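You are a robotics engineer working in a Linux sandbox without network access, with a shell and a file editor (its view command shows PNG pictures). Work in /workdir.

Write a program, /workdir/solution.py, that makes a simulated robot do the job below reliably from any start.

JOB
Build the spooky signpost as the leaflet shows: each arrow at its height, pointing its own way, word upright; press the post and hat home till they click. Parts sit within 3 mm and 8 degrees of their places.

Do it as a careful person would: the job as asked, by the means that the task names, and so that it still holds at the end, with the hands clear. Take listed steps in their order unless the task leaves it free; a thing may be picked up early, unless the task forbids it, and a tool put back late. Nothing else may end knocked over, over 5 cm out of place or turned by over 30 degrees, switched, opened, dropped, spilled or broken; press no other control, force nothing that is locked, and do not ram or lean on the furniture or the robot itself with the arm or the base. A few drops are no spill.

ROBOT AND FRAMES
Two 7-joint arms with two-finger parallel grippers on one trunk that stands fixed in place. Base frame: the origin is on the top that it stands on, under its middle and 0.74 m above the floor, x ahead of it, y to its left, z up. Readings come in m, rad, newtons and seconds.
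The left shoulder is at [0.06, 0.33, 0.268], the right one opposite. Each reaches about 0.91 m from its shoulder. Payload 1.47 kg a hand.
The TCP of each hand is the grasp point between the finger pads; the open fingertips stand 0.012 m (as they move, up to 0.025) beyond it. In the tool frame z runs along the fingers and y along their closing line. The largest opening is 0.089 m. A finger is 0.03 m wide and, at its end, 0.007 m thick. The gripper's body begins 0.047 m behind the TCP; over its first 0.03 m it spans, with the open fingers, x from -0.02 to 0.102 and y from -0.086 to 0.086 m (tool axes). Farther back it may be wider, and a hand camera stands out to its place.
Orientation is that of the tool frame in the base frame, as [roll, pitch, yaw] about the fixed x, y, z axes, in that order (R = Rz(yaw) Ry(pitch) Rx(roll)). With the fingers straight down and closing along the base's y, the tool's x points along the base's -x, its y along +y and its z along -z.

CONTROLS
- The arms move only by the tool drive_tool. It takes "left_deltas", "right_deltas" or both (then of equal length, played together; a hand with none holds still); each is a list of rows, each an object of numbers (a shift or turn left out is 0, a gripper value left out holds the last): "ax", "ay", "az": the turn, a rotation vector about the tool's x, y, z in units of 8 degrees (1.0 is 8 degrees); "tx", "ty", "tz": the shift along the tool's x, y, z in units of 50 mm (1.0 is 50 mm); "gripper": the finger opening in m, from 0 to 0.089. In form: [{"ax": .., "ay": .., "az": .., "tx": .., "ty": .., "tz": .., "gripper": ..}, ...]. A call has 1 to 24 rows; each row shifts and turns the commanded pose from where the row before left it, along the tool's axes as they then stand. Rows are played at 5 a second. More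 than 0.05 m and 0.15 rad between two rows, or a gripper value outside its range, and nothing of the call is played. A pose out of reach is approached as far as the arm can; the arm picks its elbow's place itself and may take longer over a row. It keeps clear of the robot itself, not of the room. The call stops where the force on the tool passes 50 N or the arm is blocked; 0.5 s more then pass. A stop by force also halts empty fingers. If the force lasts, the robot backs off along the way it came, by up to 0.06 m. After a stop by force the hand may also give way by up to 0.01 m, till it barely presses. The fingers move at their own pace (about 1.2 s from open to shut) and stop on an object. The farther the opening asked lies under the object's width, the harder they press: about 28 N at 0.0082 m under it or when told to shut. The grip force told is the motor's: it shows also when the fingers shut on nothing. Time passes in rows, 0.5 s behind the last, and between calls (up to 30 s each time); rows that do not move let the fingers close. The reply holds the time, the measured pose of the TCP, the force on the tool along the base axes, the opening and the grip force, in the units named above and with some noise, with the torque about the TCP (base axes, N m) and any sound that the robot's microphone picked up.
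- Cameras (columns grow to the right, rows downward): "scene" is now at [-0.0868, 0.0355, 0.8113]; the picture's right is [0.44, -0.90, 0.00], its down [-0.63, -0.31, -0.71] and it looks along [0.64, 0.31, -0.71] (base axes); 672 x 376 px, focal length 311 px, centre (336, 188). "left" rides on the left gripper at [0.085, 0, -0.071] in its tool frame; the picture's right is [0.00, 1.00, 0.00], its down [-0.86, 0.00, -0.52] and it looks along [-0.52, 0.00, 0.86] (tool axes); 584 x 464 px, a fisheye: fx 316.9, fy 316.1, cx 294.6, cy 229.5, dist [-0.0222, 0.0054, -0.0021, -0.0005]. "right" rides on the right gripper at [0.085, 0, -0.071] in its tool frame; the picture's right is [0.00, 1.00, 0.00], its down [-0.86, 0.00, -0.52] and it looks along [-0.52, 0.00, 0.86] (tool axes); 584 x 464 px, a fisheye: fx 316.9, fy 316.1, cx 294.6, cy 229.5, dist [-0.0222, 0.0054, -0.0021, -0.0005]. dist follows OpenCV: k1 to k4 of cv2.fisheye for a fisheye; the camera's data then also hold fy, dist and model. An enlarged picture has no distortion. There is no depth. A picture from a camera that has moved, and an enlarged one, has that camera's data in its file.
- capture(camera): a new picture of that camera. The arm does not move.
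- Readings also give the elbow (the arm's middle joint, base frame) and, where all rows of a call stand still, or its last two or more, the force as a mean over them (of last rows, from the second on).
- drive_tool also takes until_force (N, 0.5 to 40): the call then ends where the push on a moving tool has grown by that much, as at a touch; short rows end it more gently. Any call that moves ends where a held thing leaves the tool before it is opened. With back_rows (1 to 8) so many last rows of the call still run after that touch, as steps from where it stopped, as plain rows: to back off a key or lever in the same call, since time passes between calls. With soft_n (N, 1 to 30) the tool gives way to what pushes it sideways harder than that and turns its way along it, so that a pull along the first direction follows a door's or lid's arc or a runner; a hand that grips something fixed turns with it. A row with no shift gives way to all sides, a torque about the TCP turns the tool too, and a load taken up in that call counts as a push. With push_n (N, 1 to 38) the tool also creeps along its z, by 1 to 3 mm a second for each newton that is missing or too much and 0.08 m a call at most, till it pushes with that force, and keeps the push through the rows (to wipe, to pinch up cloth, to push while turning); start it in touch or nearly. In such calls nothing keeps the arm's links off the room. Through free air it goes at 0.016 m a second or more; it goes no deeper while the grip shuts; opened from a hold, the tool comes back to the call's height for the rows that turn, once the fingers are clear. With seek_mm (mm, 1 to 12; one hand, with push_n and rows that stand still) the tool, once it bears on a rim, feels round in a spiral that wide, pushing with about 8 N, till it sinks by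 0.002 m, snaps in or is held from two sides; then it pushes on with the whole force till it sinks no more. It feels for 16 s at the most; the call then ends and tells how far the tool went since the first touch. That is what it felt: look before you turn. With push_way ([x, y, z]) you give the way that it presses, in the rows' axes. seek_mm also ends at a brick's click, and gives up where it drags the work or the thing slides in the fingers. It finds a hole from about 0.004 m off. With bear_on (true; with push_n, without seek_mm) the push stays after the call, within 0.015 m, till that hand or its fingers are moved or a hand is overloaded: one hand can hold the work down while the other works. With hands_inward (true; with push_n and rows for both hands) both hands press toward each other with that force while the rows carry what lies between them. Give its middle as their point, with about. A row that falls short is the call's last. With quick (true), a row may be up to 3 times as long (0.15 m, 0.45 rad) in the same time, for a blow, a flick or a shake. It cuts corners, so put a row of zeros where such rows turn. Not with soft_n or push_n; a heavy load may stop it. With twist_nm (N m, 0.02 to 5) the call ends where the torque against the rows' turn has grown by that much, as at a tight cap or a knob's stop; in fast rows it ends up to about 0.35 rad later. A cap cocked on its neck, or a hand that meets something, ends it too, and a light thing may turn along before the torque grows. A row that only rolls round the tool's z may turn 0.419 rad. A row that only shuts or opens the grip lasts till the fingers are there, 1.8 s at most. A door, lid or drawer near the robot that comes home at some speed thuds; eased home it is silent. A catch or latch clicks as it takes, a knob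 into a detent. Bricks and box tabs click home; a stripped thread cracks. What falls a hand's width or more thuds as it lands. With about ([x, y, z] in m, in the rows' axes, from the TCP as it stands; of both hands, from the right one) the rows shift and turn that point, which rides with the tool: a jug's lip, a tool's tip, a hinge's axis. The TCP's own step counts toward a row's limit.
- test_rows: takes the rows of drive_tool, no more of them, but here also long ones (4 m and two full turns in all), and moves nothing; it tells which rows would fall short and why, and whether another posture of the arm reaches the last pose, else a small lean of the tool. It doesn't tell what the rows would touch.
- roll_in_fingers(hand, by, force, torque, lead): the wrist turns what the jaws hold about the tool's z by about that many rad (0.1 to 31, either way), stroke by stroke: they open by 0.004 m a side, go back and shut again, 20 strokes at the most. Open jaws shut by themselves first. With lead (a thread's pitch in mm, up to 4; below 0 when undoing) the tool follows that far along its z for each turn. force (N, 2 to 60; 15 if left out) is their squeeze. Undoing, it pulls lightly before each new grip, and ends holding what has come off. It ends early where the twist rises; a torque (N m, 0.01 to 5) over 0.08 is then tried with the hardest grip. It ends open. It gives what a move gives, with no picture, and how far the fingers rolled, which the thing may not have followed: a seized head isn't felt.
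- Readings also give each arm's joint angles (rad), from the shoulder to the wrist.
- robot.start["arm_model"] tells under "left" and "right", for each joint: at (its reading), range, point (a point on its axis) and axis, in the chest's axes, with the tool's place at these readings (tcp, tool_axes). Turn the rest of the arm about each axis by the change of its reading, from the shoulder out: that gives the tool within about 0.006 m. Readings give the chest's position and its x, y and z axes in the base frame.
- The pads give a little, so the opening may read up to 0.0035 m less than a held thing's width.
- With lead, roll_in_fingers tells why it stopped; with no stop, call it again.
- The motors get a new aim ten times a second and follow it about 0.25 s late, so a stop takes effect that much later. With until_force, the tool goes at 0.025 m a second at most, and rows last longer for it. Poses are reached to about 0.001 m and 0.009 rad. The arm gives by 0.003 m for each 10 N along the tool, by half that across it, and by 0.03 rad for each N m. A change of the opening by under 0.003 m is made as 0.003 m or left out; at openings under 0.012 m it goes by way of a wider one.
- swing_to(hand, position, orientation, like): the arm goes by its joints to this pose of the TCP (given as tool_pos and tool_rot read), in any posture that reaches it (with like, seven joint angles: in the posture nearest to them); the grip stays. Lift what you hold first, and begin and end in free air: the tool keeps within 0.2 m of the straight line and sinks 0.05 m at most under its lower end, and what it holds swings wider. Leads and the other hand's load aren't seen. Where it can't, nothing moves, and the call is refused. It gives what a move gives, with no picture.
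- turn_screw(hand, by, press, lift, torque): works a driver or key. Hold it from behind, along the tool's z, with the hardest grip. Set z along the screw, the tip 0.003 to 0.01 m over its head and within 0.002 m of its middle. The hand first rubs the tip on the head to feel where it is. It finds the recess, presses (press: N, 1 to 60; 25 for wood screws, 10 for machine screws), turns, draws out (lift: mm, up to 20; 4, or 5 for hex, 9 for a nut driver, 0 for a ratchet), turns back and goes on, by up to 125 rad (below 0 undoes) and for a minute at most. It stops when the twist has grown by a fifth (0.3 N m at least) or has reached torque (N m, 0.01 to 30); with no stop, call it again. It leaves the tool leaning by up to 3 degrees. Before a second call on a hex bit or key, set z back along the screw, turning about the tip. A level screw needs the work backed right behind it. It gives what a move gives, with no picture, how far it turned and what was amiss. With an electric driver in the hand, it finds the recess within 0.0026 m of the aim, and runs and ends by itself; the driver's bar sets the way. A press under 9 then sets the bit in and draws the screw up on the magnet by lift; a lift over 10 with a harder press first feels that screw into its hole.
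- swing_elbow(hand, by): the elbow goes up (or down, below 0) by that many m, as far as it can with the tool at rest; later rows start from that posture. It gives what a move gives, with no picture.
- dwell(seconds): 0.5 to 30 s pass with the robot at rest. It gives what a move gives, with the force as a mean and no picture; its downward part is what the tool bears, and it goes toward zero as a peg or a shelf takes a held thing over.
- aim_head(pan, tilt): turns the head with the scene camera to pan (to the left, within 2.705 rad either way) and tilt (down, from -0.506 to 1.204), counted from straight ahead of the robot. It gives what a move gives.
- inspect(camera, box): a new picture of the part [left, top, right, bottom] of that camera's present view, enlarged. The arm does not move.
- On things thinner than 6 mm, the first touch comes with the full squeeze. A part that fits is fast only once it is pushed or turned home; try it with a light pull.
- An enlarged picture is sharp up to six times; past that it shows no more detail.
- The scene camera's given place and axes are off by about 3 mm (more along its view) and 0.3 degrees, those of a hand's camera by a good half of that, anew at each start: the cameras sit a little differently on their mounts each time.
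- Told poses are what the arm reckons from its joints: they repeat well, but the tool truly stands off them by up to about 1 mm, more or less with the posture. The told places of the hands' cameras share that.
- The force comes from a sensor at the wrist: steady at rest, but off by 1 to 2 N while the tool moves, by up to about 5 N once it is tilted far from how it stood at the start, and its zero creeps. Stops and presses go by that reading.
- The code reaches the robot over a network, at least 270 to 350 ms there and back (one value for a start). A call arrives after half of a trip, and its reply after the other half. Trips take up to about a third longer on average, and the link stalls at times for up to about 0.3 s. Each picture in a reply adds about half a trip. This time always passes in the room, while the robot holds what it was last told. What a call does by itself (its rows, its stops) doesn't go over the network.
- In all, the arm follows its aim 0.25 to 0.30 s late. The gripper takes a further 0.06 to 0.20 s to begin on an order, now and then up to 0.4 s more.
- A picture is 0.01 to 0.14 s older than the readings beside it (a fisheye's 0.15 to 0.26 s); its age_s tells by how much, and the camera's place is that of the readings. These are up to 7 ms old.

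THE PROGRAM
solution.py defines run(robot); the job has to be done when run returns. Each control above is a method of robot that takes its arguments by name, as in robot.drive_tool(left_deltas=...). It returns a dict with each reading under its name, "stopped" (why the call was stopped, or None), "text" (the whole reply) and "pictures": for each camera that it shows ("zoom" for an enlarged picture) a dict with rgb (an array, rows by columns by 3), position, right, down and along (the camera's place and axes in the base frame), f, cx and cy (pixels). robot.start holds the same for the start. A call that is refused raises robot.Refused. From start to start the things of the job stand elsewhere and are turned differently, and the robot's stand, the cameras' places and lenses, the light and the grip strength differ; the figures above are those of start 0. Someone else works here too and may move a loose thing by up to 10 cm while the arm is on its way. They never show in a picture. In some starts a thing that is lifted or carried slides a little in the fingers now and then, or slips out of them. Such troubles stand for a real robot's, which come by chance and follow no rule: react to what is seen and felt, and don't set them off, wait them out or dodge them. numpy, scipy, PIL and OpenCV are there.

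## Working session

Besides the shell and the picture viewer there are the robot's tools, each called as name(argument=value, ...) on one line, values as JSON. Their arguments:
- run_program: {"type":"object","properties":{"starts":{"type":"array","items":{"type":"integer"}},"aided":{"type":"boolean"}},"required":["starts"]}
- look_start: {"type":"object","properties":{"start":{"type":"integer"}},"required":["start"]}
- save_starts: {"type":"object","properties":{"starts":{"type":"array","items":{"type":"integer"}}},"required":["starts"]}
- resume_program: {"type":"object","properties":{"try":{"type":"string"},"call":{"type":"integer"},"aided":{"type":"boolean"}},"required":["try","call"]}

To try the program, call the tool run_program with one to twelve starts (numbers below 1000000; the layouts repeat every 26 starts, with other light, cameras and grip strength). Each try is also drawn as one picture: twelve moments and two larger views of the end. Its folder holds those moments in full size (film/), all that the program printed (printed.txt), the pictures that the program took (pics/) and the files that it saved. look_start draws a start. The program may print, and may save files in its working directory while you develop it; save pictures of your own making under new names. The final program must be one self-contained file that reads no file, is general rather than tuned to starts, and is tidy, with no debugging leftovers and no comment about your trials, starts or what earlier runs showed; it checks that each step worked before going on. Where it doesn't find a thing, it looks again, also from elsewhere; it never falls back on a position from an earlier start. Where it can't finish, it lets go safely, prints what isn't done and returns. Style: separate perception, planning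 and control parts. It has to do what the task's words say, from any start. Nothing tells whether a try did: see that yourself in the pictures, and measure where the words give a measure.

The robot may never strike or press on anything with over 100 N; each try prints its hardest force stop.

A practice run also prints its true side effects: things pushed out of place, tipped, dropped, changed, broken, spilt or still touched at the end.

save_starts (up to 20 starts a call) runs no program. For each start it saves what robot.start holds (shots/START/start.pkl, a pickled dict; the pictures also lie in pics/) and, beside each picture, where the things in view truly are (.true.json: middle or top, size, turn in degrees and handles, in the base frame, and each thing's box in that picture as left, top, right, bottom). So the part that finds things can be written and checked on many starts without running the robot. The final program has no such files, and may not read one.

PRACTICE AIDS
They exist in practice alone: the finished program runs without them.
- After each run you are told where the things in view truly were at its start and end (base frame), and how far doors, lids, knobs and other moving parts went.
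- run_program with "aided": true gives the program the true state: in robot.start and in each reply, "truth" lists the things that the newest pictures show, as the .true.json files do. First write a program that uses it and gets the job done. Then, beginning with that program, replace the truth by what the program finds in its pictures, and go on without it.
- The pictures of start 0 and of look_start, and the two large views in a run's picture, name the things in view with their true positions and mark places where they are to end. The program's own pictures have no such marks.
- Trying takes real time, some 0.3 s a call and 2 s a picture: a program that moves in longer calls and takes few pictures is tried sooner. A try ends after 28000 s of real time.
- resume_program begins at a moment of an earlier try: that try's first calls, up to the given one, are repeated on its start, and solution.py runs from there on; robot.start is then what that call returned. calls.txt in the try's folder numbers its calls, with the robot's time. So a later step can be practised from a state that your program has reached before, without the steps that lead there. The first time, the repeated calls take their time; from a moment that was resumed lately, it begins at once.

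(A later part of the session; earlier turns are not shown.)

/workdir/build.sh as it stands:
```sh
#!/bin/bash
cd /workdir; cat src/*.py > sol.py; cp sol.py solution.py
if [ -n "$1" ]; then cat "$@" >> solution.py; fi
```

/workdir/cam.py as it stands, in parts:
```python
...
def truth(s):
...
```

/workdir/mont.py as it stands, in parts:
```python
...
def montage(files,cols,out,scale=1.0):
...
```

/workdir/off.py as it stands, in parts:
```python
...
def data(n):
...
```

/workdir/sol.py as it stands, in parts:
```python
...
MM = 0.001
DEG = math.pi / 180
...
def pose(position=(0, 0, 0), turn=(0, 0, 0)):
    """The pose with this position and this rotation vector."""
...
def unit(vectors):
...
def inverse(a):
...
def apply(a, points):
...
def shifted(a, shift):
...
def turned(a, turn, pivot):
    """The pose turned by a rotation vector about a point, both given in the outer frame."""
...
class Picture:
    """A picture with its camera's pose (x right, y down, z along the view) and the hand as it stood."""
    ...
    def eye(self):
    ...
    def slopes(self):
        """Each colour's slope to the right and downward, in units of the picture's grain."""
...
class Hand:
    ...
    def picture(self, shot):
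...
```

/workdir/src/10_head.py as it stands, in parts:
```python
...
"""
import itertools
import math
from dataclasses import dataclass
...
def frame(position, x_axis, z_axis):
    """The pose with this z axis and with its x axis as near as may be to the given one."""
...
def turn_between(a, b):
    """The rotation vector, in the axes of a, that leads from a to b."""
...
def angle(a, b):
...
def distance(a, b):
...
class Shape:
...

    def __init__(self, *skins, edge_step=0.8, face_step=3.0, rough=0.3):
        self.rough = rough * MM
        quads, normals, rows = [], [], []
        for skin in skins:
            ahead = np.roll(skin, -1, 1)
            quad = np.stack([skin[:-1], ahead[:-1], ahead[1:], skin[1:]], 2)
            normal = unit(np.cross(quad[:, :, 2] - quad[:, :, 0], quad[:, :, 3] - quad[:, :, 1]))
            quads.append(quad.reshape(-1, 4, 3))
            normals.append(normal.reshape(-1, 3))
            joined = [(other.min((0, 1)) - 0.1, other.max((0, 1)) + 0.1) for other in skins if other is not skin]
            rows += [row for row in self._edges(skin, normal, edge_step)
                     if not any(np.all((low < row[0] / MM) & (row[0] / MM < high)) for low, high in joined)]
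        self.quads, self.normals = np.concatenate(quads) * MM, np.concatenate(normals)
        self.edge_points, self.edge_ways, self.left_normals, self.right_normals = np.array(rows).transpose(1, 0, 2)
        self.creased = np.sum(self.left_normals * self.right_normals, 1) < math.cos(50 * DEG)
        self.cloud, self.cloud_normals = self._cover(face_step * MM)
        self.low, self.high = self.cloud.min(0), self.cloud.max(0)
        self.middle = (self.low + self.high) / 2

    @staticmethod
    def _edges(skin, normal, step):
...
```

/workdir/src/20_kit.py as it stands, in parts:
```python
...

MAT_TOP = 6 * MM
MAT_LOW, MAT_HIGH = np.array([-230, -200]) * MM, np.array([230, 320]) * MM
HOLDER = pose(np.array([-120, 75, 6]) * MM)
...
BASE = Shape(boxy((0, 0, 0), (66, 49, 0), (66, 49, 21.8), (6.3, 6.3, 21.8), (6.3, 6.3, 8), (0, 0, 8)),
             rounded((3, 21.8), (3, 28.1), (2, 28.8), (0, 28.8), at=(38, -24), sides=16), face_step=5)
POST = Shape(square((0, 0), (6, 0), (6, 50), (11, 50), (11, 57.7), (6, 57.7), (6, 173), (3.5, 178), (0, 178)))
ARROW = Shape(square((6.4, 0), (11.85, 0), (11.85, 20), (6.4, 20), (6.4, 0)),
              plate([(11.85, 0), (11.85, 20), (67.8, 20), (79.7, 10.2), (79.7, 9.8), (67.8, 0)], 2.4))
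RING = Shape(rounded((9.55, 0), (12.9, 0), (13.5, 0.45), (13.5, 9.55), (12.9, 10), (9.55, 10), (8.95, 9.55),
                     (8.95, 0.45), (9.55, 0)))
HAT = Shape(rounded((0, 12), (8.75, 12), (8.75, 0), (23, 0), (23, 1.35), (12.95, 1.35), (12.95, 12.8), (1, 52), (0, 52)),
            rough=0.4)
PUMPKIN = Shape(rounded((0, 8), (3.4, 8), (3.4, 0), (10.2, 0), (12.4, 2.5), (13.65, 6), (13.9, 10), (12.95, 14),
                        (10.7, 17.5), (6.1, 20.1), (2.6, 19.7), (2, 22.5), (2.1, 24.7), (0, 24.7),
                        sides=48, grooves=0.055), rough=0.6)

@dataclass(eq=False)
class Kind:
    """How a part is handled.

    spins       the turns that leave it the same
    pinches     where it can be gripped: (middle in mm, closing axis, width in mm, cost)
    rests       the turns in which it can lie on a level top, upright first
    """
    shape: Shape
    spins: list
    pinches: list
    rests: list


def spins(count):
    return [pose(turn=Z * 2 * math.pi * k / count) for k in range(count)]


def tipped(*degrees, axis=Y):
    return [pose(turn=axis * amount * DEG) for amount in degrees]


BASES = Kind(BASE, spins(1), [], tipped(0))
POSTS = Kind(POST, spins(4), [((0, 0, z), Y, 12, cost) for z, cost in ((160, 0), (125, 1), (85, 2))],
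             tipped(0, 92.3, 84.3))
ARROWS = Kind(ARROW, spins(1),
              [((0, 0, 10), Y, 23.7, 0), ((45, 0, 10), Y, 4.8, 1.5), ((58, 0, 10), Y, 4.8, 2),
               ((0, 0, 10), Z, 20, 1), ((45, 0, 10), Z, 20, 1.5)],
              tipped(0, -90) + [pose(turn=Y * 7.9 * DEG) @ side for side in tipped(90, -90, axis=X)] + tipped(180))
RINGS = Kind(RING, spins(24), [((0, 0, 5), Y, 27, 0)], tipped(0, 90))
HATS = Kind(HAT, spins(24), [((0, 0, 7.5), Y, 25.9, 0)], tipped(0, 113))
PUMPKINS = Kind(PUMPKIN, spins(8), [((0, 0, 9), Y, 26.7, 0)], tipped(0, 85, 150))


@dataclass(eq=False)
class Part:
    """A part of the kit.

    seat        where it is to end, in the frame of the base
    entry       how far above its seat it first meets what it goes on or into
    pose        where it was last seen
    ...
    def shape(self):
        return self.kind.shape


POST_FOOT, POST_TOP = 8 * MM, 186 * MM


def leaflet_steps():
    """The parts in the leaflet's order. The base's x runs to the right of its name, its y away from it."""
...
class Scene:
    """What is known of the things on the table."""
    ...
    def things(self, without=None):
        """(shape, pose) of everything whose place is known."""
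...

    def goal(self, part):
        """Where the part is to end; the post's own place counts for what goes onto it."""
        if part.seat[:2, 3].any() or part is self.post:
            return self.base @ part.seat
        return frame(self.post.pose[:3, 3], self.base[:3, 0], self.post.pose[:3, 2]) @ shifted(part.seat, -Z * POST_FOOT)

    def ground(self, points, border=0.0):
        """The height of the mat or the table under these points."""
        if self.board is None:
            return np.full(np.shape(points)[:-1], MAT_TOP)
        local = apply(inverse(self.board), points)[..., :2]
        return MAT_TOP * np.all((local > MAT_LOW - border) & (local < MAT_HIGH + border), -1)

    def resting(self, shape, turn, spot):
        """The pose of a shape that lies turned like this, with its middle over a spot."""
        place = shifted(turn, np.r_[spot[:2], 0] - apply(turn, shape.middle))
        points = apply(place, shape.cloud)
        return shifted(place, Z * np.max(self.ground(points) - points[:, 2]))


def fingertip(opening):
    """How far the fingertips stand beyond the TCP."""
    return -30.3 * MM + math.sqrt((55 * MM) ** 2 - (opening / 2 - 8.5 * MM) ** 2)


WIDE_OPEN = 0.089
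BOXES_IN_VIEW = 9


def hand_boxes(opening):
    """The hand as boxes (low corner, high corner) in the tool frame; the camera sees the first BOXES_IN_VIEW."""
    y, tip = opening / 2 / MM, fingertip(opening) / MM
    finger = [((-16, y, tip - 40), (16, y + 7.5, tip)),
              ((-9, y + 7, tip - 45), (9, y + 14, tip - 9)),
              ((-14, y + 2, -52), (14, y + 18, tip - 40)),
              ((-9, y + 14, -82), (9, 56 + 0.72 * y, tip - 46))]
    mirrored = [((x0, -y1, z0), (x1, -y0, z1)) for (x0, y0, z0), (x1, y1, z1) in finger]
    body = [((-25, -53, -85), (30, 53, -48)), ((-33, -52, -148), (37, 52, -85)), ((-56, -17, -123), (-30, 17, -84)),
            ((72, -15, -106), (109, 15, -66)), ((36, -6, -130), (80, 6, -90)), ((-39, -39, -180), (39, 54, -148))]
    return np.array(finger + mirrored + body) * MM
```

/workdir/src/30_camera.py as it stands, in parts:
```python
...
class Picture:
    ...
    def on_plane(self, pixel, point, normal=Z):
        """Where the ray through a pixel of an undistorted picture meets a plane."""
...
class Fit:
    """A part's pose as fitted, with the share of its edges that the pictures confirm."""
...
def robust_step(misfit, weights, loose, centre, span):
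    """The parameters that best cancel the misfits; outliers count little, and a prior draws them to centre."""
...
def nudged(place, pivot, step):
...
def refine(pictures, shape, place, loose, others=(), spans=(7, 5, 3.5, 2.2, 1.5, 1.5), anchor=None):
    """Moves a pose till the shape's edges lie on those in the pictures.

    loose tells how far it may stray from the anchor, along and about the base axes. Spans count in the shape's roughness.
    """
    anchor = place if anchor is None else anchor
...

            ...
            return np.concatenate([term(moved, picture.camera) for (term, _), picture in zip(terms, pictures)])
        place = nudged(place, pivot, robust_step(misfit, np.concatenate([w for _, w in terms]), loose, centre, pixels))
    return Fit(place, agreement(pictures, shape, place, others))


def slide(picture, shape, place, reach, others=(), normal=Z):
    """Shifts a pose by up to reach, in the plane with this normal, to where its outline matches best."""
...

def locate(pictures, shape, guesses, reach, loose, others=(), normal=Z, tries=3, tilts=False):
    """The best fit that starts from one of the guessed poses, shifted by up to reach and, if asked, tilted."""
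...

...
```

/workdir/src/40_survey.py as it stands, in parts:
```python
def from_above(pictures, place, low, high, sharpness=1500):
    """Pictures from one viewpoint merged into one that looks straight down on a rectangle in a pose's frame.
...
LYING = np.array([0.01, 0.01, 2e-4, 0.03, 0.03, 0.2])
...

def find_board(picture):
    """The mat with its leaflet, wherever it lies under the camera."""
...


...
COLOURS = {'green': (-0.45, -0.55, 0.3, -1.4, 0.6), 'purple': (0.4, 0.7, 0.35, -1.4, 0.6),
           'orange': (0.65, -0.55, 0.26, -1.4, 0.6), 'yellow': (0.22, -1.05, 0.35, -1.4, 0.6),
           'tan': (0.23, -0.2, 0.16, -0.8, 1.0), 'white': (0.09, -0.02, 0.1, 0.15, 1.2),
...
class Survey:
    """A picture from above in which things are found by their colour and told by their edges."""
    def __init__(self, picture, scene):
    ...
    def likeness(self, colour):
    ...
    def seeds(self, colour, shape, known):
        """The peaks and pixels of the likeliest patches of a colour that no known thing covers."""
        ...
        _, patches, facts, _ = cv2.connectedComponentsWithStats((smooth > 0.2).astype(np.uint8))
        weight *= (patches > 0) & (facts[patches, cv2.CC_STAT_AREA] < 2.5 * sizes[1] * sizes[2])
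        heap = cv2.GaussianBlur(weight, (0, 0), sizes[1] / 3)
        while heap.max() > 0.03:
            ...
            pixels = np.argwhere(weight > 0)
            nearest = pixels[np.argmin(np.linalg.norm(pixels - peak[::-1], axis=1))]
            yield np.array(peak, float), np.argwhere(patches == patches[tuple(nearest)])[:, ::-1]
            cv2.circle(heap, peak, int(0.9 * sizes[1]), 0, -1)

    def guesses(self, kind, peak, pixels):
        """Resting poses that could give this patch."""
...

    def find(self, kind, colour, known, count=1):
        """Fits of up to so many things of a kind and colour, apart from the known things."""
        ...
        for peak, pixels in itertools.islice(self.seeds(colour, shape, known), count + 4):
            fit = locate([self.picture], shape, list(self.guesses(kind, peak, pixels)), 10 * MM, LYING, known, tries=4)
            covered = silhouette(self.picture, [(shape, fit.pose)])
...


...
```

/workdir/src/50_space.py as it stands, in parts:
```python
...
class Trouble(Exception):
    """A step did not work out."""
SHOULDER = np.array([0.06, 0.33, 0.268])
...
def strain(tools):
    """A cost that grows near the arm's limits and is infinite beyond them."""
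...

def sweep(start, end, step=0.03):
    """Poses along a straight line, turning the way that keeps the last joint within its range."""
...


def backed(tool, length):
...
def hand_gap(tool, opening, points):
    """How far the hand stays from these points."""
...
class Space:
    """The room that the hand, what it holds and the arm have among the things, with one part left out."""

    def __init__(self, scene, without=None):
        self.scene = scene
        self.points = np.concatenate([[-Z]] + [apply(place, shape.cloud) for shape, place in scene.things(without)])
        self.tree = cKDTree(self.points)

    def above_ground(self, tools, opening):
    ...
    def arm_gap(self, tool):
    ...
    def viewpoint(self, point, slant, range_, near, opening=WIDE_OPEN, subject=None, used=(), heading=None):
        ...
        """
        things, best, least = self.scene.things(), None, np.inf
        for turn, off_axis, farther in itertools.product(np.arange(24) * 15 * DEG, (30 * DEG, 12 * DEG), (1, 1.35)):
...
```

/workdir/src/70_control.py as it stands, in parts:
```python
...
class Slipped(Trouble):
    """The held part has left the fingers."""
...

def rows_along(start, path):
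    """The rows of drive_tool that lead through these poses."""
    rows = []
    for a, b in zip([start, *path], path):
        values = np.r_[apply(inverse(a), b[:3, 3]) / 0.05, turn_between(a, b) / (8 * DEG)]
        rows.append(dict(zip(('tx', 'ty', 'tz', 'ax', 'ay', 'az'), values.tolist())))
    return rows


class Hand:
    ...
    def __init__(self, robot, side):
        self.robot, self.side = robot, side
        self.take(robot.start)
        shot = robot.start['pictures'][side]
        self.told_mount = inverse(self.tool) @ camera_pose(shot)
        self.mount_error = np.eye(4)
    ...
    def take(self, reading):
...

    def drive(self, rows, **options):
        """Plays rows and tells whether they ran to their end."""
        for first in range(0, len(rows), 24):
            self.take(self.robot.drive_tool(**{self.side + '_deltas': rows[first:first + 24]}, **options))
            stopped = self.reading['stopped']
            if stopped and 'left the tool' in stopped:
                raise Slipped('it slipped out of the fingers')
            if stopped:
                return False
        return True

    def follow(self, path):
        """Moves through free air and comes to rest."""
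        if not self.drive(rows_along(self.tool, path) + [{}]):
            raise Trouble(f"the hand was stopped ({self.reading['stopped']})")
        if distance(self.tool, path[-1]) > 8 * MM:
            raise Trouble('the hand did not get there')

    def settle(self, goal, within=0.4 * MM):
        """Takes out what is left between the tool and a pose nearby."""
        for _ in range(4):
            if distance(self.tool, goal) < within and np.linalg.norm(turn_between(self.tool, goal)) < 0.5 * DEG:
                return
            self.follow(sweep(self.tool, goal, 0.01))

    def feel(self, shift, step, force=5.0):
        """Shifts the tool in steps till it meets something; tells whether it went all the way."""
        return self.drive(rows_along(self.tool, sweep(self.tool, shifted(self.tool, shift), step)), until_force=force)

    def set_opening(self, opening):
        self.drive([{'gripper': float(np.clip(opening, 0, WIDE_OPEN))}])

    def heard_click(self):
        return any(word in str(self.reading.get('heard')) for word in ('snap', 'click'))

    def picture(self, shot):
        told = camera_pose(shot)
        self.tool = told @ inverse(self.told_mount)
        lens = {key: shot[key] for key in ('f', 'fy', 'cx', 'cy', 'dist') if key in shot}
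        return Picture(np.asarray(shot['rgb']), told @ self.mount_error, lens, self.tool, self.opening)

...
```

```bash
cd /workdir && python3 - <<'E'
s=open('src/30_camera.py').read()
s=s[:s.index("def locate(")]+'''def best_fit(fits):
    return max(fits, key=lambda fit: fit.score)


def locate(pictures, shape, guesses, reach, loose, others=(), normal=Z, tries=3):
    """The best fit that starts from one of the guessed poses, shifted by up to reach."""
    starts = sorted((slide(pictures[-1], shape, guess, reach, others, normal) for guess in guesses),
                    key=lambda fit: -fit.score)
    return best_fit(refine(pictures, shape, start.pose, loose, others) for start in starts[:tries])
'''
open('src/30_camera.py','w').write(s)
s=open('src/20_kit.py').read()
a=s.index("    def ground(");b=s.index("def fingertip")
s=s[:a]+'''    def ground(self, points, border=0.0):
        """The height of the table, the mat or the base under these points."""
        height = np.zeros(np.shape(points)[:-1])
        for place, low, high, top in ((self.board, MAT_LOW, MAT_HIGH, MAT_TOP),
                                      (self.base, BASE.low[:2], BASE.high[:2], BASE_TOP)):
            if place is not None:
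                local = apply(inverse(place), points)[..., :2]
                height[np.all((local > low - border) & (local < high + border), -1)] = top
        return height

    def resting(self, shape, turn, spot):
        """The pose of a shape that lies turned like this, with its middle over a spot."""
        place = shifted(turn, np.r_[spot[:2], 0] - apply(turn, shape.middle))
        points = apply(place, shape.cloud)
        ground = np.minimum(self.ground(points), max(MAT_TOP, self.ground(apply(place, shape.middle))))
        return shifted(place, Z * np.max(ground - points[:, 2]))

    def leanings(self, shape, place):
        """Poses in which a shape that lies across the mat's edge leans over it."""
        points = apply(place, shape.cloud)
        off = self.ground(points) < MAT_TOP
        if not 0.1 < off.mean() < 1:
            return []
        outward = points[off].mean(0) - points[~off].mean(0)
        steepest = min(28 * DEG, 22 * MM / np.ptp(points @ unit(outward * (1, 1, 0))))
        middle = apply(place, shape.middle)
        return [self.resting(shape, turned(place, unit(np.cross(Z, outward)) * steepest * share, middle), middle)
                for share in (0.3, 0.55, 0.8, 1)]


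'''+s[b:]
s=s.replace("MAT_TOP = 6 * MM","MAT_TOP, BASE_TOP = 6 * MM, 28 * MM")
open('src/20_kit.py','w').write(s)
s=open('src/40_survey.py').read()
s=s.replace('''def find_board(''','''def locate_lying(pictures, scene, shape, guesses, reach, others):
    """The best fit of a part that lies flat or, at the mat's edge, aslant."""
    fit = locate(pictures, shape, guesses, reach, LYING, others, tries=4)
    leanings = scene.leanings(shape, fit.pose)
    return best_fit([fit, locate(pictures, shape, leanings, 5 * MM, LEANING, others)]) if leanings else fit


def find_board(''')
s=s.replace("FREE =","LEANING = np.array([0.01, 0.01, 4e-4, 0.1, 0.1, 0.2])\nFREE =")
s=s.replace("fit = locate([self.picture], shape, list(self.guesses(kind, peak, pixels)), 10 * MM, LYING, known, tries=4)",
"""fit = best_fit(Fit(fit.pose, fit.score * (1 if rest is kind.rests[0] else 0.88)) for rest in kind.rests
                           for fit in [locate_lying([self.picture], self.scene, shape,
                                                    self.guesses(kind, rest, peak, pixels), 10 * MM, known)])""")
a=s.index("    def guesses(");b=s.index("    def find(")
s=s[:a]+'''    def guesses(self, kind, rest, peak, pixels):
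        """Poses in one way of resting that could give this patch."""
        extent = np.ptp(apply(rest, kind.shape.cloud), axis=0)
        level = Z * (MAT_TOP + extent[2] / 2)
        spot, turns = self.picture.on_plane(peak, level), kind.headings(rest)
        if extent[0] > 0.08:
            middle, sides, slope = cv2.minAreaRect(pixels.astype(np.float32))
            slope = slope * DEG + (sides[1] > sides[0]) * math.pi / 2
            spot = self.picture.on_plane(middle, level)
            way = self.picture.on_plane(np.add(middle, (math.cos(slope), math.sin(slope))), level) - spot
            turns = math.atan2(way[1], way[0]) + np.add.outer((0, 180), np.arange(-12, 13, 4)).ravel() * DEG
        return [self.scene.resting(kind.shape, pose(turn=Z * turn) @ rest, spot) for turn in turns]

'''+s[b:]
open('src/40_survey.py','w').write(s)
s=open('src/20_kit.py').read()
s=s.replace('''    rests: list

''','''    rests: list

    def headings(self, rest):
        """Turns about the vertical that between them cover the looks of a way of resting."""
        return np.arange(0, 360 / len(self.spins) if rest[2, 2] > 0.99 else 360, 15) * DEG

''',1).replace(" + tipped(180))",")")
open('src/20_kit.py','w').write(s)
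E
./build.sh; cat > /tmp/t.py <<'E'
import sys;sys.path.insert(0,'/workdir')
from off import *
ims=[]
for n in [30,31,48]:
    d=data(n);sc=Scene();sc.board=d['board'];sc.base=shifted(d['board'],Z*.006);sc.post.pose=sc.board@HOLDER
    m=from_above(d['tiles'],sc.board,(-.33,-.27),(.33,.14));sv=Survey(m,sc)
    print([(p.tolist(),len(px)) for p,px in itertools.islice(sv.seeds('orange',ARROW,sc.things()),8)])
    ims.append(cv2.cvtColor((sv.likeness('orange')*255).astype(np.uint8),cv2.COLOR_GRAY2BGR))
montage(ims,3,'v/a.png',.5)
E
python3 /tmp/t.py
```

```text
[([990.0, 203.0], 8517), ([989.0, 234.0], 8517), ([990.0, 265.0], 8517), ([989.0, 172.0], 8517), ([990.0, 297.0], 8517), ([990.0, 329.0], 8517), ([989.0, 360.0], 8517), ([979.0, 105.0], 8517)]
[([990.0, 229.0], 10432), ([989.0, 198.0], 10432), ([990.0, 261.0], 10432), ([990.0, 297.0], 10432), ([990.0, 329.0], 10432), ([990.0, 167.0], 10432), ([989.0, 360.0], 10432), ([990.0, 102.0], 10432)]
[([990.0, 187.0], 10074), ([990.0, 103.0], 10074), ([990.0, 271.0], 10074), ([990.0, 155.0], 10074), ([989.0, 218.0], 10074), ([989.0, 302.0], 10074), ([989.0, 72.0], 10074), ([990.0, 333.0], 10074)]
```

View /workdir/v/a.png

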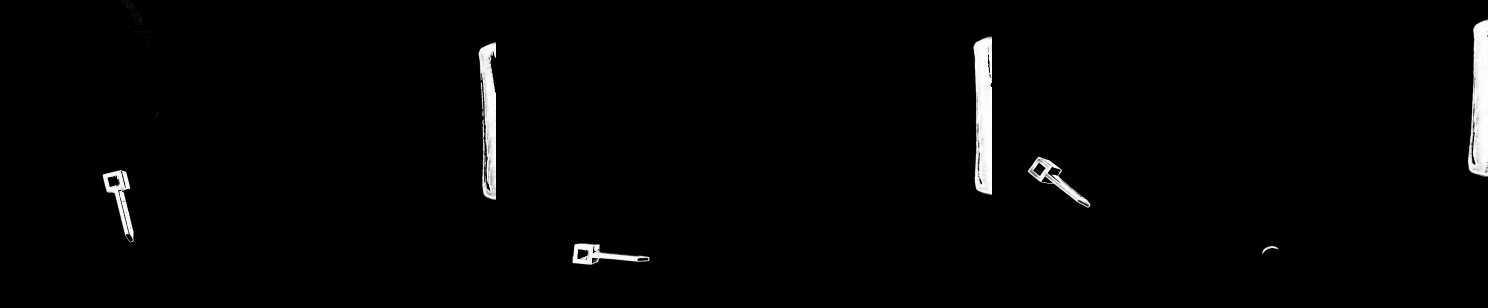

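```bash
cd /workdir && python3 - <<'E'
s=open('src/40_survey.py').read()
s=s.replace('''        weight *= (patches > 0) & (facts[patches, cv2.CC_STAT_AREA] < 2.5 * sizes[1] * sizes[2])
''','''        weight *= (patches > 0) & (facts[patches, cv2.CC_STAT_AREA] < (3 * sizes[1] * sizes[2] if shape.long else np.inf))
''')
s=s.replace('''            nearest = pixels[np.argmin(np.linalg.norm(pixels - peak[::-1], axis=1))]
            yield np.array(peak, float), np.argwhere(patches == patches[tuple(nearest)])[:, ::-1]
            cv2.circle(heap, peak, int(0.9 * sizes[1]), 0, -1)
''','''            patch = patches == patches[tuple(pixels[np.argmin(np.linalg.norm(pixels - peak[::-1], axis=1))])]
            yield np.array(peak, float), np.argwhere(patch)[:, ::-1]
            if shape.long:
                heap = cv2.GaussianBlur(np.multiply(weight, ~patch, out=weight), (0, 0), sizes[1] / 3)
            else:
                cv2.circle(heap, peak, int(0.9 * sizes[1]), 0, -1)
''')
s=s.replace("'orange': (0.65, -0.55, 0.26,","'orange': (0.62, -0.55, 0.29,")
s+='''

def in_tool_frame(picture):
    local = Picture(picture.rgb, inverse(picture.tool) @ picture.camera, picture.lens, np.eye(4), picture.opening)
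    local._slopes = picture.slopes()
    return local


def locate_held(picture, shape, expected):
    """A held part's pose in the tool frame; it may have slid or turned between the pads."""
    view = [in_tool_frame(picture)]
    firm = refine(view, shape, expected, np.array([0.5 * MM, 0.3 * MM, 0.2 * MM, 0.01, 0.01, 0.01]))
    pivot = Z * (fingertip(picture.opening) - 8 * MM)
    turns = (0, -4, 4, -8, 8) if firm.score > 0.7 else np.arange(-45, 46, 1.5 if shape.long else 5)
    guesses = [shifted(turned(expected, Y * turn * DEG, pivot), Z * depth * MM)
               for turn in turns for depth in ((0,) if firm.score > 0.7 else (0, 5))]
    slid = locate(view, shape, guesses, 10 * MM, np.array([5 * MM, 0.5 * MM, 4 * MM, 0.05, 0.2, 0.03]), tries=4)
    return slid if slid.score > firm.score + 0.04 else firm
'''
open('src/40_survey.py','w').write(s)
s=open('src/10_head.py').read()
s=s.replace('''        self.middle = (self.low + self.high) / 2
''','''        self.middle = (self.low + self.high) / 2
        self.long = np.max(self.high - self.low) > 0.08
''').replace("face_step=3.0","face_step=2.5").replace("import itertools\n","import functools\nimport itertools\n")
open('src/10_head.py','w').write(s)
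s=open('src/20_kit.py').read()
a=s.index("@dataclass(eq=False)\nclass Kind");b=s.index("@dataclass(eq=False)\nclass Part")
s=s[:a]+'''@dataclass
class Pinch:
    """Where a part can be gripped, in millimetres: the middle and half sizes of what the pads touch."""
    middle: tuple
    half_size: tuple
    axis: np.ndarray
    width: float
    cost: float = 0.0


@dataclass(eq=False)
class Kind:
    """How a part is handled.

    symmetry    how many turns about its axis leave it the same
    rests       the turns in which it can lie on a level top, upright first
    layovers    (turn, cost) in which it may be put down to be taken anew; a small tilt rights itself
    """
    shape: Shape
    symmetry: int
    pinches: list
    rests: list
    layovers: list

    @property
    def spins(self):
        return tipped(*np.arange(self.symmetry) * 360 / self.symmetry, axis=Z)

    def headings(self, rest):
        """Turns about the vertical that between them cover the looks of a way of resting."""
        return np.arange(0, 360 / self.symmetry if rest[2, 2] > 0.99 else 360, 15) * DEG


def tipped(*degrees, axis=Y):
    return [pose(turn=axis * amount * DEG) for amount in degrees]


def near_upright(*degrees):
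    return [(turn, amount / 8) for amount in (0, *degrees) for turn in tipped(*{amount, -amount})]


BASES = Kind(BASE, 1, [], tipped(0), [])
POSTS = Kind(POST, 4, [Pinch((0, 0, z), (6, 0, 12), Y, 12, cost) for z, cost in ((160, 0), (125, 1), (85, 2))],
             tipped(0, 92.3, 84.3), [(turn, 0) for turn in tipped(90, -90)])
ARROWS = Kind(ARROW, 1,
              [Pinch((0, 0, 10), (11, 0, 9), Y, 23.7), Pinch((0, 0, 10), (11, 11, 0), Z, 20, 1),
               *(Pinch((x, 0, 10), (10, 0, 9), Y, 4.8, cost) for x, cost in ((34, 0.8), (46, 0.9), (58, 1.1))),
               *(Pinch((x, 0, 10), (10, 2, 0), Z, 20, 1.5) for x in (34, 52))],
              tipped(0, -90) + [pose(turn=Y * 7.9 * DEG) @ side for side in tipped(90, axis=X)],
              near_upright() + [(pose(turn=-Y * 90 * DEG), 6)])
RINGS = Kind(RING, 24, [Pinch((0, 0, 5), (0, 0, 4.5), Y, 27)], tipped(0, 90), near_upright(20, 40))
HATS = Kind(HAT, 24, [Pinch((0, 0, 8), (0, 0, 4.5), Y, 25.9)], tipped(0, 113), near_upright(15, 30, 45))
PUMPKINS = Kind(PUMPKIN, 8, [Pinch((0, 0, 9), (5, 0, 3), Y, 26.7)], tipped(0, 85, 150), near_upright(15, 30, 55, 85))


'''+s[b:]
s=s.replace('''def hand_boxes(opening):''','''@functools.lru_cache(maxsize=64)
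def hand_boxes(opening):''')
open('src/20_kit.py','w').write(s)
s=open('src/50_space.py').read()
s=s.replace('''def sweep(start''','''def tilt(tools):
    return np.arccos(np.clip(-tools[..., 2, 2], -1, 1))


def sweep(start''')
s=s.replace('''    def __init__(self, scene, without=None):
        self.scene = scene
''','''    def __init__(self, scene, without=None):
        self.scene, self.without = scene, without
''')
s=s.replace("things, best, least = self.scene.things(), None, np.inf","things, best, least = self.scene.things(self.without), None, np.inf")
open('src/50_space.py','w').write(s)
s=open('src/70_control.py').read()
s=s.replace('''        self.take(robot.start)
''','''        self.take(robot.start)
        self.aim = self.tool
''')
a=s.index("    def drive(");b=s.index("    def set_opening")
s=s[:a]+'''    def drive(self, rows, **options):
        """Plays rows and tells whether they ran to their end."""
        for first in range(0, len(rows), 24):
            self.take(self.robot.drive_tool(**{self.side + '_deltas': rows[first:first + 24]}, **options))
            stopped = self.reading['stopped']
            if stopped or 'push_n' in options:
                self.aim = self.tool
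            if stopped and 'left the tool' in stopped:
                raise Slipped('it slipped out of the fingers')
            if stopped:
                return False
        return True

    def travel(self, path, pause=0, **options):
        """Leads the commanded pose through a path; tells whether it got to the end."""
        rows, self.aim = rows_along(self.aim, path) + [{}] * pause, path[-1]
        return self.drive(rows, **options)

    def follow(self, path):
        """Moves through free air and comes to rest."""
        if not self.travel(sweep(self.aim, path[0]) + path[1:], pause=1):
            raise Trouble(f"the hand was stopped ({self.reading['stopped']})")
        if distance(self.tool, path[-1]) > 10 * MM:
            self.aim = self.tool
            raise Trouble('the hand did not get there')

    def move(self, goal, step=0.02):
        self.follow(sweep(self.aim, goal, step))

    def settle(self, goal, within=0.4 * MM):
        """Moves to a pose nearby and takes out what is left of the way."""
        self.move(goal)
        for _ in range(3):
            if distance(self.tool, goal) < within and np.linalg.norm(turn_between(self.tool, goal)) < 0.5 * DEG:
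                return
            self.move(self.aim @ inverse(self.tool) @ goal)

    def feel(self, shift, step, force=5.0):
        """Shifts the tool in steps till it meets something; tells whether it went all the way."""
        return self.travel(sweep(self.aim, shifted(self.aim, shift), step), until_force=force)

    def push(self, way, force, **options):
        """Presses along a direction."""
        self.drive([{}] * 6, push_n=force, push_way=(self.tool[:3, :3].T @ way).tolist(), **options)

'''+s[b:]
s=s.replace('''def rows_along(start, path):
    """The rows of drive_tool that lead through these poses."""
    rows = []
    for a, b in zip([start, *path], path):
        values = np.r_[apply(inverse(a), b[:3, 3]) / 0.05, turn_between(a, b) / (8 * DEG)]
        rows.append(dict(zip(('tx', 'ty', 'tz', 'ax', 'ay', 'az'), values.tolist())))
    return rows
''','''def rows_along(start, path):
    """The rows of drive_tool that lead through these poses."""
    rows = []
    for a, b in zip([start, *path], path):
        values = np.r_[apply(inverse(a), b[:3, 3]) / 0.05, turn_between(a, b) / (8 * DEG)]
        rows.append(dict(zip(('tx', 'ty', 'tz', 'ax', 'ay', 'az'), values.tolist())))
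    return rows
''')
open('src/70_control.py','w').write(s)
E
cat > src/60_grips.py <<'E'


HOVER, LIFT = 55 * MM, 10 * MM


@dataclass
class Grip:
    """The tool's pose in a part's frame and the part's width there."""
    tool: np.ndarray
    width: float
    cost: float


@dataclass
class Target:
    """Where a part may be let go: poses with their costs, the straight way down to them and the most it may slide."""
    poses: np.ndarray
    costs: np.ndarray
    entry: float
    slide: float = 0.0
    final: bool = False
    tilt_cost: float = 1.0


@dataclass
class Pick:
    """The part's pose, its grip, the tool's pose for it and the opening on the way there."""
    part: np.ndarray
    grip: Grip
    tool: np.ndarray
    opening: float


@dataclass
class Place:
    """The part's pose and how far above it the fingers let go."""
    part: np.ndarray
    slide: float
    target: Target


@functools.cache
def grips_of(kind):
    """The grips whose pads cover enough of a pinch."""
    grips = []
    for pinch, pitch in itertools.product(kind.pinches, np.arange(0, 360, 10) * DEG):
        approach = pose(turn=pinch.axis * pitch)[:3, :3] @ np.cross(pinch.axis, X)
        touched = np.array(list(itertools.product(np.linspace(-1, 1, 7), repeat=3))) * pinch.half_size
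        for side in (1, -1)[:1 + kind.symmetry % 2]:
            centred = frame(np.array(pinch.middle) * MM, np.cross(side * pinch.axis, approach), approach)
            local = touched @ centred[:3, :3]
            for offset, inset in itertools.product((0, -6, 6, -10, 10), (1, 2.2, 3.4, 5.5, 8.3, 12, 18)):
                to_side, to_tip = 16 - np.abs(local[:, 0] + offset), inset - local[:, 2]
                share = np.mean((to_side > 0.5) & (to_tip > 0.5) & (to_side + to_tip > 3.5))
                if share > 0.4:
                    tool = centred @ pose((-offset * MM, 0, inset * MM - fingertip(pinch.width * MM)))
                    cost = pinch.cost + 2 * (1 - share) + abs(offset) / 30 + 0.5 * max(0, 1 - inset / 12)
                    grips.append(Grip(tool, pinch.width * MM, cost))
    return grips


def seat_target(scene, part):
    poses = np.array([scene.goal(part) @ spin for spin in part.kind.spins])
    slide = 0 if part.clicks else max(0, part.entry - 16 * MM)
    return Target(poses, np.zeros(len(poses)), part.entry, slide, final=True, tilt_cost=3 if part.clicks else 0.7)


def layover_target(space, part):
    """Places on the freest spot of the mat."""
    scene = space.scene
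    spots = apply(scene.board, [(u, v, 0.02) for u in np.arange(-0.17, 0.18, 0.02) for v in np.arange(-0.15, 0.03, 0.02)])
    room = np.minimum(space.tree.query(spots)[0], 0.1) - np.abs(np.linalg.norm(spots - SHOULDER, axis=1) - 0.53) / 6
    options = [(scene.resting(part.shape, heading @ turn, spots[np.argmax(room)]), cost)
               for turn, cost in part.kind.layovers for heading in tipped(*range(0, 360, 20), axis=Z)]
    options = [(place, cost) for place, cost in options
               if space.tree.query(apply(place, part.shape.cloud))[0].min() > 6 * MM] or options
    return Target(np.array([place for place, _ in options]), np.array([cost for _, cost in options]), 15 * MM)


def squeeze_cost(gap, least, ample):
    return np.inf if gap < least else 2 * max(0, (ample - gap) / (ample - least)) ** 2


def pose_costs(space, tools, opening, tilt_cost=1.0):
    """What reach, tilt and the ground make of tool poses."""
    costs = np.full(tools.shape[:-2], np.inf)
    usable = tilt(tools) < 75 * DEG
    usable[usable] = space.above_ground(tools[usable], opening) > 1.3 * MM
    costs[usable] = strain(tools[usable]) + tilt_cost * (tilt(tools[usable]) / (30 * DEG)) ** 2
    return costs


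def cheapest(bounds, judge, enough=0.4, below=np.inf):
    """The (cost, result) that is about the cheapest; judge(index, limit) never gives less than the index's bound."""
    best = (below, None)
    for index in np.argsort(bounds, kind='stable'):
        if bounds[index] + enough >= best[0]:
            break
        cost, result = judge(index, best[0])
        if cost < best[0]:
            best = (cost, result)
    return best if best[1] is not None else (np.inf, None)


def released(width):
    return width + 9 * MM


def plan_place(space, grip, target, below=np.inf):
    """The cost and the best way of bringing a gripped part to a target."""
    tools = target.poses @ grip.tool
    bounds = target.costs + pose_costs(space, tools, grip.width, target.tilt_cost)
    opened = released(grip.width)

    def judge(index, limit):
        def above(height):
            return shifted(tools[index], Z * height)

        def gap_at(height):
            return min(hand_gap(above(height), opening, space.points) for opening in (grip.width, opened))

        slides = (slide for slide in np.arange(0, target.slide + MM, 5 * MM) if bounds[index] + slide / 0.025 < limit)
        slide = next((slide for slide in slides if gap_at(slide) > (4 * MM if slide else 1.2 * MM)), None)
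        if slide is None:
            return np.inf, None
        top = above(target.entry + 25 * MM)
        way = [gap_at(height) for height in np.arange(slide + 6 * MM, target.entry + 15 * MM, 12 * MM)]
        way += [hand_gap(backed(above(slide), length * MM), opened, space.points) for length in (8, 20, 40)]
        cost = bounds[index] + slide / 0.025 + strain(top) + squeeze_cost(min(way), 2.5 * MM, 6 * MM)
        cost += squeeze_cost(min(space.arm_gap(above(slide)), space.arm_gap(top)), 5 * MM, 30 * MM)
        return cost, Place(target.poses[index], slide, target)
    return cheapest(bounds, judge, below=below)


def lifted(tool, height):
    """The two poses by which a gripped part is taken away."""
    up = shifted(tool, Z * height)
    return up, backed(up, HOVER - LIFT)


def judge_pick(space, part, place, grip, tool, lift):
    """The cost of the room round a pick, and the pick."""
    own = apply(place, part.shape.cloud)
    if hand_gap(place @ grip.tool, grip.width + 3 * MM, own) < 0.9 * MM:
        return np.inf, None
    sideways = abs(math.sin(angle(tool[:3, 1], (place @ grip.tool)[:3, 1]))) * 40 * MM
    best = (np.inf, None)
    for room, cost in ((16 * MM, 0), (8 * MM, 0.8)):
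        opening = grip.width + room + sideways
        gap = hand_gap(tool, opening, space.points)
        if gap < 2.5 * MM or best[0] <= cost or space.above_ground(tool, opening) < MM:
            continue
        way = [backed(tool, length) for length in (0, 12 * MM, 30 * MM, HOVER)]
        if min(hand_gap(step, opening, own) for step in way) < 0.9 * MM:
            continue
        gap = min(gap, *(hand_gap(step, opening, space.points) for step in way[1:]),
                  *(hand_gap(step, grip.width, space.points) for step in lifted(tool, lift)))
        cost += squeeze_cost(gap, 2.5 * MM, 12 * MM)
        if cost < best[0]:
            best = (cost, Pick(place, grip, tool, opening))
    if best[1] is None:
        return best
    return best[0] + strain(backed(tool, HOVER)) + squeeze_cost(space.arm_gap(tool), 5 * MM, 30 * MM), best[1]


def plan_pick(space, part, target, lift, leans=(0,), near=None):
    """The best pick, if any, from which the part can be brought to the target.

    A lean tips the tool sideways to reach farther; near is a tool pose to stay close to.
    """
    grips = grips_of(part.kind)
    places = np.array([part.pose @ spin for spin in part.kind.spins for _ in leans])
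    tips = np.array([turned(np.eye(4), X * lean * DEG, Z * 0.017) for _ in part.kind.spins for lean in leans])
    in_part = np.array([grip.tool for grip in grips])[:, None]
    tools = places @ in_part @ tips
    pick_bounds, place_bounds = np.zeros(tools.shape[:2]), np.zeros(len(grips))
    for width in {grip.width for grip in grips}:
        these = np.array([grip.width == width for grip in grips])
        pick_bounds[these] = pose_costs(space, tools[these], width) + np.tile(np.abs(leans) / 8, part.kind.symmetry)
        these &= np.isfinite(pick_bounds).any(1)
        costs = pose_costs(space, target.poses @ in_part[these], width, target.tilt_cost)
        place_bounds[these] = np.min(costs + target.costs, 1)
    if near is not None:
        pick_bounds += 0.5 * np.linalg.norm(tools[..., :3, :3] - near[:3, :3], axis=(2, 3)).clip(0, 1.5)

    def judge(index, limit):
        grip = grips[index]
        limit -= grip.cost
        place_cost, _ = plan_place(space, grip, target, below=limit - pick_bounds[index].min())
        if place_cost == np.inf:
            return np.inf, None

        def judge_spin(spin, _):
            cost, pick = judge_pick(space, part, places[spin], grip, tools[index, spin], lift)
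            return cost + pick_bounds[index, spin], pick
        pick_cost, pick = cheapest(pick_bounds[index], judge_spin, 0.2, limit - place_cost)
        return grip.cost + pick_cost + place_cost, pick
    return cheapest(np.array([grip.cost for grip in grips]) + pick_bounds.min(1) + place_bounds, judge)[1]


def choose_pick(scene, part, lift, near=None):
    """A pick that leads to the part's seat, else one that leads to a better place on the mat."""
    space, leans = Space(scene, part), (0, -10, 10, -20, 20, -30, 30)
    seat = seat_target(scene, part)
    pick = plan_pick(space, part, seat, lift, near=near) or plan_pick(space, part, seat, lift, leans, near)
    pick = pick or plan_pick(space, part, layover_target(space, part), lift, leans, near)
    if pick is None:
        raise Trouble('there is no way to grip it')
    return pick
E
./build.sh; cat > t_plan.py <<'E'
from off import *
import time,sys
def scene_of(n):
    T=C.truth(n);b=[t for t in T if t['name']=='signpost base'][0]
    sc=Scene();sc.board=pose((*b['centre'][:2],0),Z*b['yaw']*DEG);sc.base=shifted(sc.board,Z*.006);sc.post.pose=sc.board@HOLDER
    nm={id(ARROWS):'arrow sign',id(RINGS):'spacer ring',id(HATS):'witch hat',id(PUMPKINS):'ghost pumpkin'}
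    for p in sc.parts[1:]:
        c=[t for t in T if t['name']==nm[id(p.kind)]]
        if not c: continue
        t=c[0];T.remove(t)
        p.pose=sc.resting(p.shape,pose(turn=Z*(t['yaw']+180*rng.integers(2))*DEG),np.array(t['centre']))
        if t['tilt']>3:
            L=sc.leanings(p.shape,p.pose)
            if L:p.pose=min(L,key=lambda l:abs(angle(l[:3,2],Z)/DEG-t['tilt']))
    return sc
def desc(sc,p,pk):
    sp=Space(sc,p);c,pl=plan_place(sp,pk.grip,seat_target(sc,p))
    g=inverse(pk.grip.tool);x=apply(pk.grip.tool,Z*.018)
    lean=angle(pk.tool[:3,1],(pk.part@pk.grip.tool)[:3,1])/DEG
    return '%s[w%.0f x%.0f t%.0f%s g%.1f %s]'%(p.name[:3],pk.grip.width*1000,x[0]*1000,tilt(pk.tool)/DEG*np.sign(pk.tool[2,0]+1e-9),' LEAN%.0f'%lean if lean>1 else '',pk.grip.cost,'s%.0f'%(pl.slide*1000) if pl else 'LAYOVER')
if __name__=='__main__':
  for n in map(int,sys.argv[1:]):
    rng=np.random.default_rng(n);sc=scene_of(n);o=''
    for p in sc.parts:
        if p.pose is not None:
            t=time.time()
            try:o+=' '+desc(sc,p,choose_pick(sc,p,.025 if p is sc.post else LIFT))
            except Trouble as e:o+=' %s FAIL'%p.name
            o+='%.0fs'%(time.time()-t)
        p.pose=sc.goal(p)
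    print(n,o,flush=True)
E
time python3 t_plan.py 0 17
```

```text
0  pos[w12 x0 t0 g0.0 s0]0s pum[w27 x10 t0 g0.6 s0]1s gre[w5 x46 t0 g1.3 s10]2s fir[w27 x-6 t-10 g0.5 s35]10s pur[w24 x0 t0 g0.4 s20]0s sec[w27 x-6 t12 g0.5 s10]1s ora[w24 x0 t0 g0.4 s0]0s third ring FAIL14s yel[w24 x0 t10 g0.8 s0]0s hat[w26 x0 t0 g0.3 s0]0s
17  pos[w12 x0 t0 g0.0 s0]0s pum[w27 x10 t0 g0.6 s0]1s gre[w5 x46 t0 g1.3 s10]1s fir[w27 x0 t0 g0.9 s30]7s pur[w5 x59 t20 g2.2 s0]0s sec[w27 x0 t0 g0.9 s0]0s ora[w24 x0 t0 g0.4 s0]0s thi[w27 x-6 t-10 g0.5 s10]1s yel[w24 x0 t0 g0.4 s0]0s hat[w26 x10 t-15 g0.6 s0]2s
real	0m40.615s
user	0m38.104s
sys	0m2.292s
```

```bash
cd /workdir && python3 - <<'E'
s=open('src/60_grips.py').read()
s=s.replace("itertools.product((0, -6, 6, -10, 10), (1, 2.2, 3.4, 5.5, 8.3, 12, 18))","itertools.product((0, -6, 6, -10, 10, -12, 12), (1, 2.2, 3.4, 5.5, 8.3, 12, 18))")
s=s.replace('''    opened = released(grip.width)

    def judge(index, limit):''','''    opened = released(grip.width)
    slides = np.arange(0, target.slide + MM, 5 * MM)
    if target.slide:
        post = apply(target.poses[0], np.outer(np.linspace(0, target.entry, 40), Z))
        slides = list(itertools.dropwhile(
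            lambda slide: hand_gap(shifted(tools[0], Z * slide), grip.width, post) < 10 * MM, slides))
    bounds += slides[0] * SLIDE_COST if len(slides) else np.inf

    def judge(index, limit):''')
s=s.replace('''        slides = (slide for slide in np.arange(0, target.slide + MM, 5 * MM) if bounds[index] + slide / 0.025 < limit)
        slide = next((slide for slide in slides if gap_at(slide) > (4 * MM if slide else 1.2 * MM)), None)
''','''        slide = next((slide for slide in slides if bounds[index] + (slide - slides[0]) * SLIDE_COST < limit
                      and gap_at(slide) > (3 * MM if slide else MM)), None)
''').replace("cost = bounds[index] + slide / 0.025 + strain(top) + squeeze_cost(min(way), 2.5 * MM, 6 * MM)","cost = bounds[index] + (slide - slides[0]) * SLIDE_COST + strain(top) + squeeze_cost(min(way), 2.5 * MM, 5 * MM)")
s=s.replace("HOVER, LIFT = 55 * MM, 10 * MM","HOVER, LIFT = 55 * MM, 10 * MM\nSLIDE_COST = 1 / (25 * MM)")
s=s.replace("places, slide","places, slide")
open('src/60_grips.py','w').write(s)
s=open('src/20_kit.py').read()
s=s.replace("finger = [((-16, y, tip - 40), (16, y + 7.5, tip)),","finger = [((-16, y, tip - 40), (16, y + 7.5, tip - 2.5)),\n              ((-13.5, y, tip - 3), (13.5, y + 7.5, tip)),").replace("BOXES_IN_VIEW = 9","BOXES_IN_VIEW = 11")
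s=s.replace("(8.95, 0.45), (9.55, 0)))","(8.95, 0.45), (9.55, 0)), round_=True)").replace("(1, 52), (0, 52)),\n            rough=0.4)","(1, 52), (0, 52)),\n            rough=0.4, round_=True)")
a=s.index("    def goal(");b=s.index("    def ground(")
s=s[:a]+'''    def goal(self, part):
        """Where the part is to end; what goes onto the post follows the post."""
        if part.on_post:
            return self.post.pose @ shifted(part.seat, -Z * POST_FOOT)
        return self.base @ part.seat

    def signpost(self):
        """(shape, pose) of the base and of what has been fitted."""
        return [(BASE, self.base)] + [(part.shape, part.pose) for part in self.parts if part.done]

    def move_signpost(self, motion):
        self.base = motion @ self.base
        for part in self.parts:
            if part.done:
                part.pose = motion @ part.pose

'''+s[b:]
s=s.replace('''        return self.kind.shape

''','''        return self.kind.shape

    @property
    def on_post(self):
        return self.seat[2, 3] > BASE_TOP

''',1)
open('src/20_kit.py','w').write(s)
s=open('src/10_head.py').read()
s=s.replace("rough=0.3):\n        self.rough = rough * MM","rough=0.3, round_=False):\n        self.rough, self.round = rough * MM, round_")
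open('src/10_head.py','w').write(s)
s=open('src/30_camera.py').read()
s=s.replace('''        place = nudged(place, pivot, robust_step(misfit, np.concatenate([w for _, w in terms]), loose, centre, pixels))
''','''        step = robust_step(misfit, np.concatenate([weights for _, weights in terms]), loose, centre, pixels)
        if shape.round:
            step[3:] -= (step[3:] @ place[:3, 2]) * place[:3, 2]
        place = nudged(place, pivot, step)
''')
open('src/30_camera.py','w').write(s)
s=open('t_plan.py').read()
s=s.replace("    return sc\n","""    R=[p for p in sc.parts if p.kind is RINGS and p.pose is not None]
    for p,q in zip(R,sorted([p.pose for p in R],key=lambda q:distance(q,sc.base))):p.pose=q
    return sc
""",1)
open('t_plan.py','w').write(s)
E
./build.sh; export OMP_NUM_THREADS=1 OPENBLAS_NUM_THREADS=1; (python3 t_plan.py $(seq 0 12) > /tmp/p1.txt &  python3 t_plan.py $(seq 13 25) > /tmp/p2.txt; wait); cat /tmp/p1.txt /tmp/p2.txt | python3 -c "
import sys,re
for l in sys.stdin:
    print(l.split()[0],[m for m in re.findall(r'\w+\[[^\]]*\]\d+s|\w+ \w+ FAIL\d+s|\w+ FAIL\d+s',l) if 'LEAN' in m or 'LAY' in m or 'FAIL' in m or int(re.findall(r'(\d+)s$',m)[0])>3 or abs(int((re.findall(r' t(-?\d+)',m)+[0])[0]))>25])
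"
```

```text
0 []
1 ['pum[w27 x6 t10 g0.7 s0]6s']
2 ['sec[w27 x-12 t0 g1.4 s5]4s']
3 []
4 []
5 []
6 []
7 []
8 []
9 ['hat[w26 x-7 t-10 g1.2 s0]16s']
10 []
11 []
12 []
13 []
14 []
15 []
16 []
17 []
18 []
19 []
20 []
21 []
22 ['pur[w24 x1 t14 LEAN10 g1.2 s20]2s', 'sec[w27 x4 t-20 g1.5 s0]5s']
23 []
24 ['pur[w24 x-0 t-10 g0.8 s25]7s']
25 []
```

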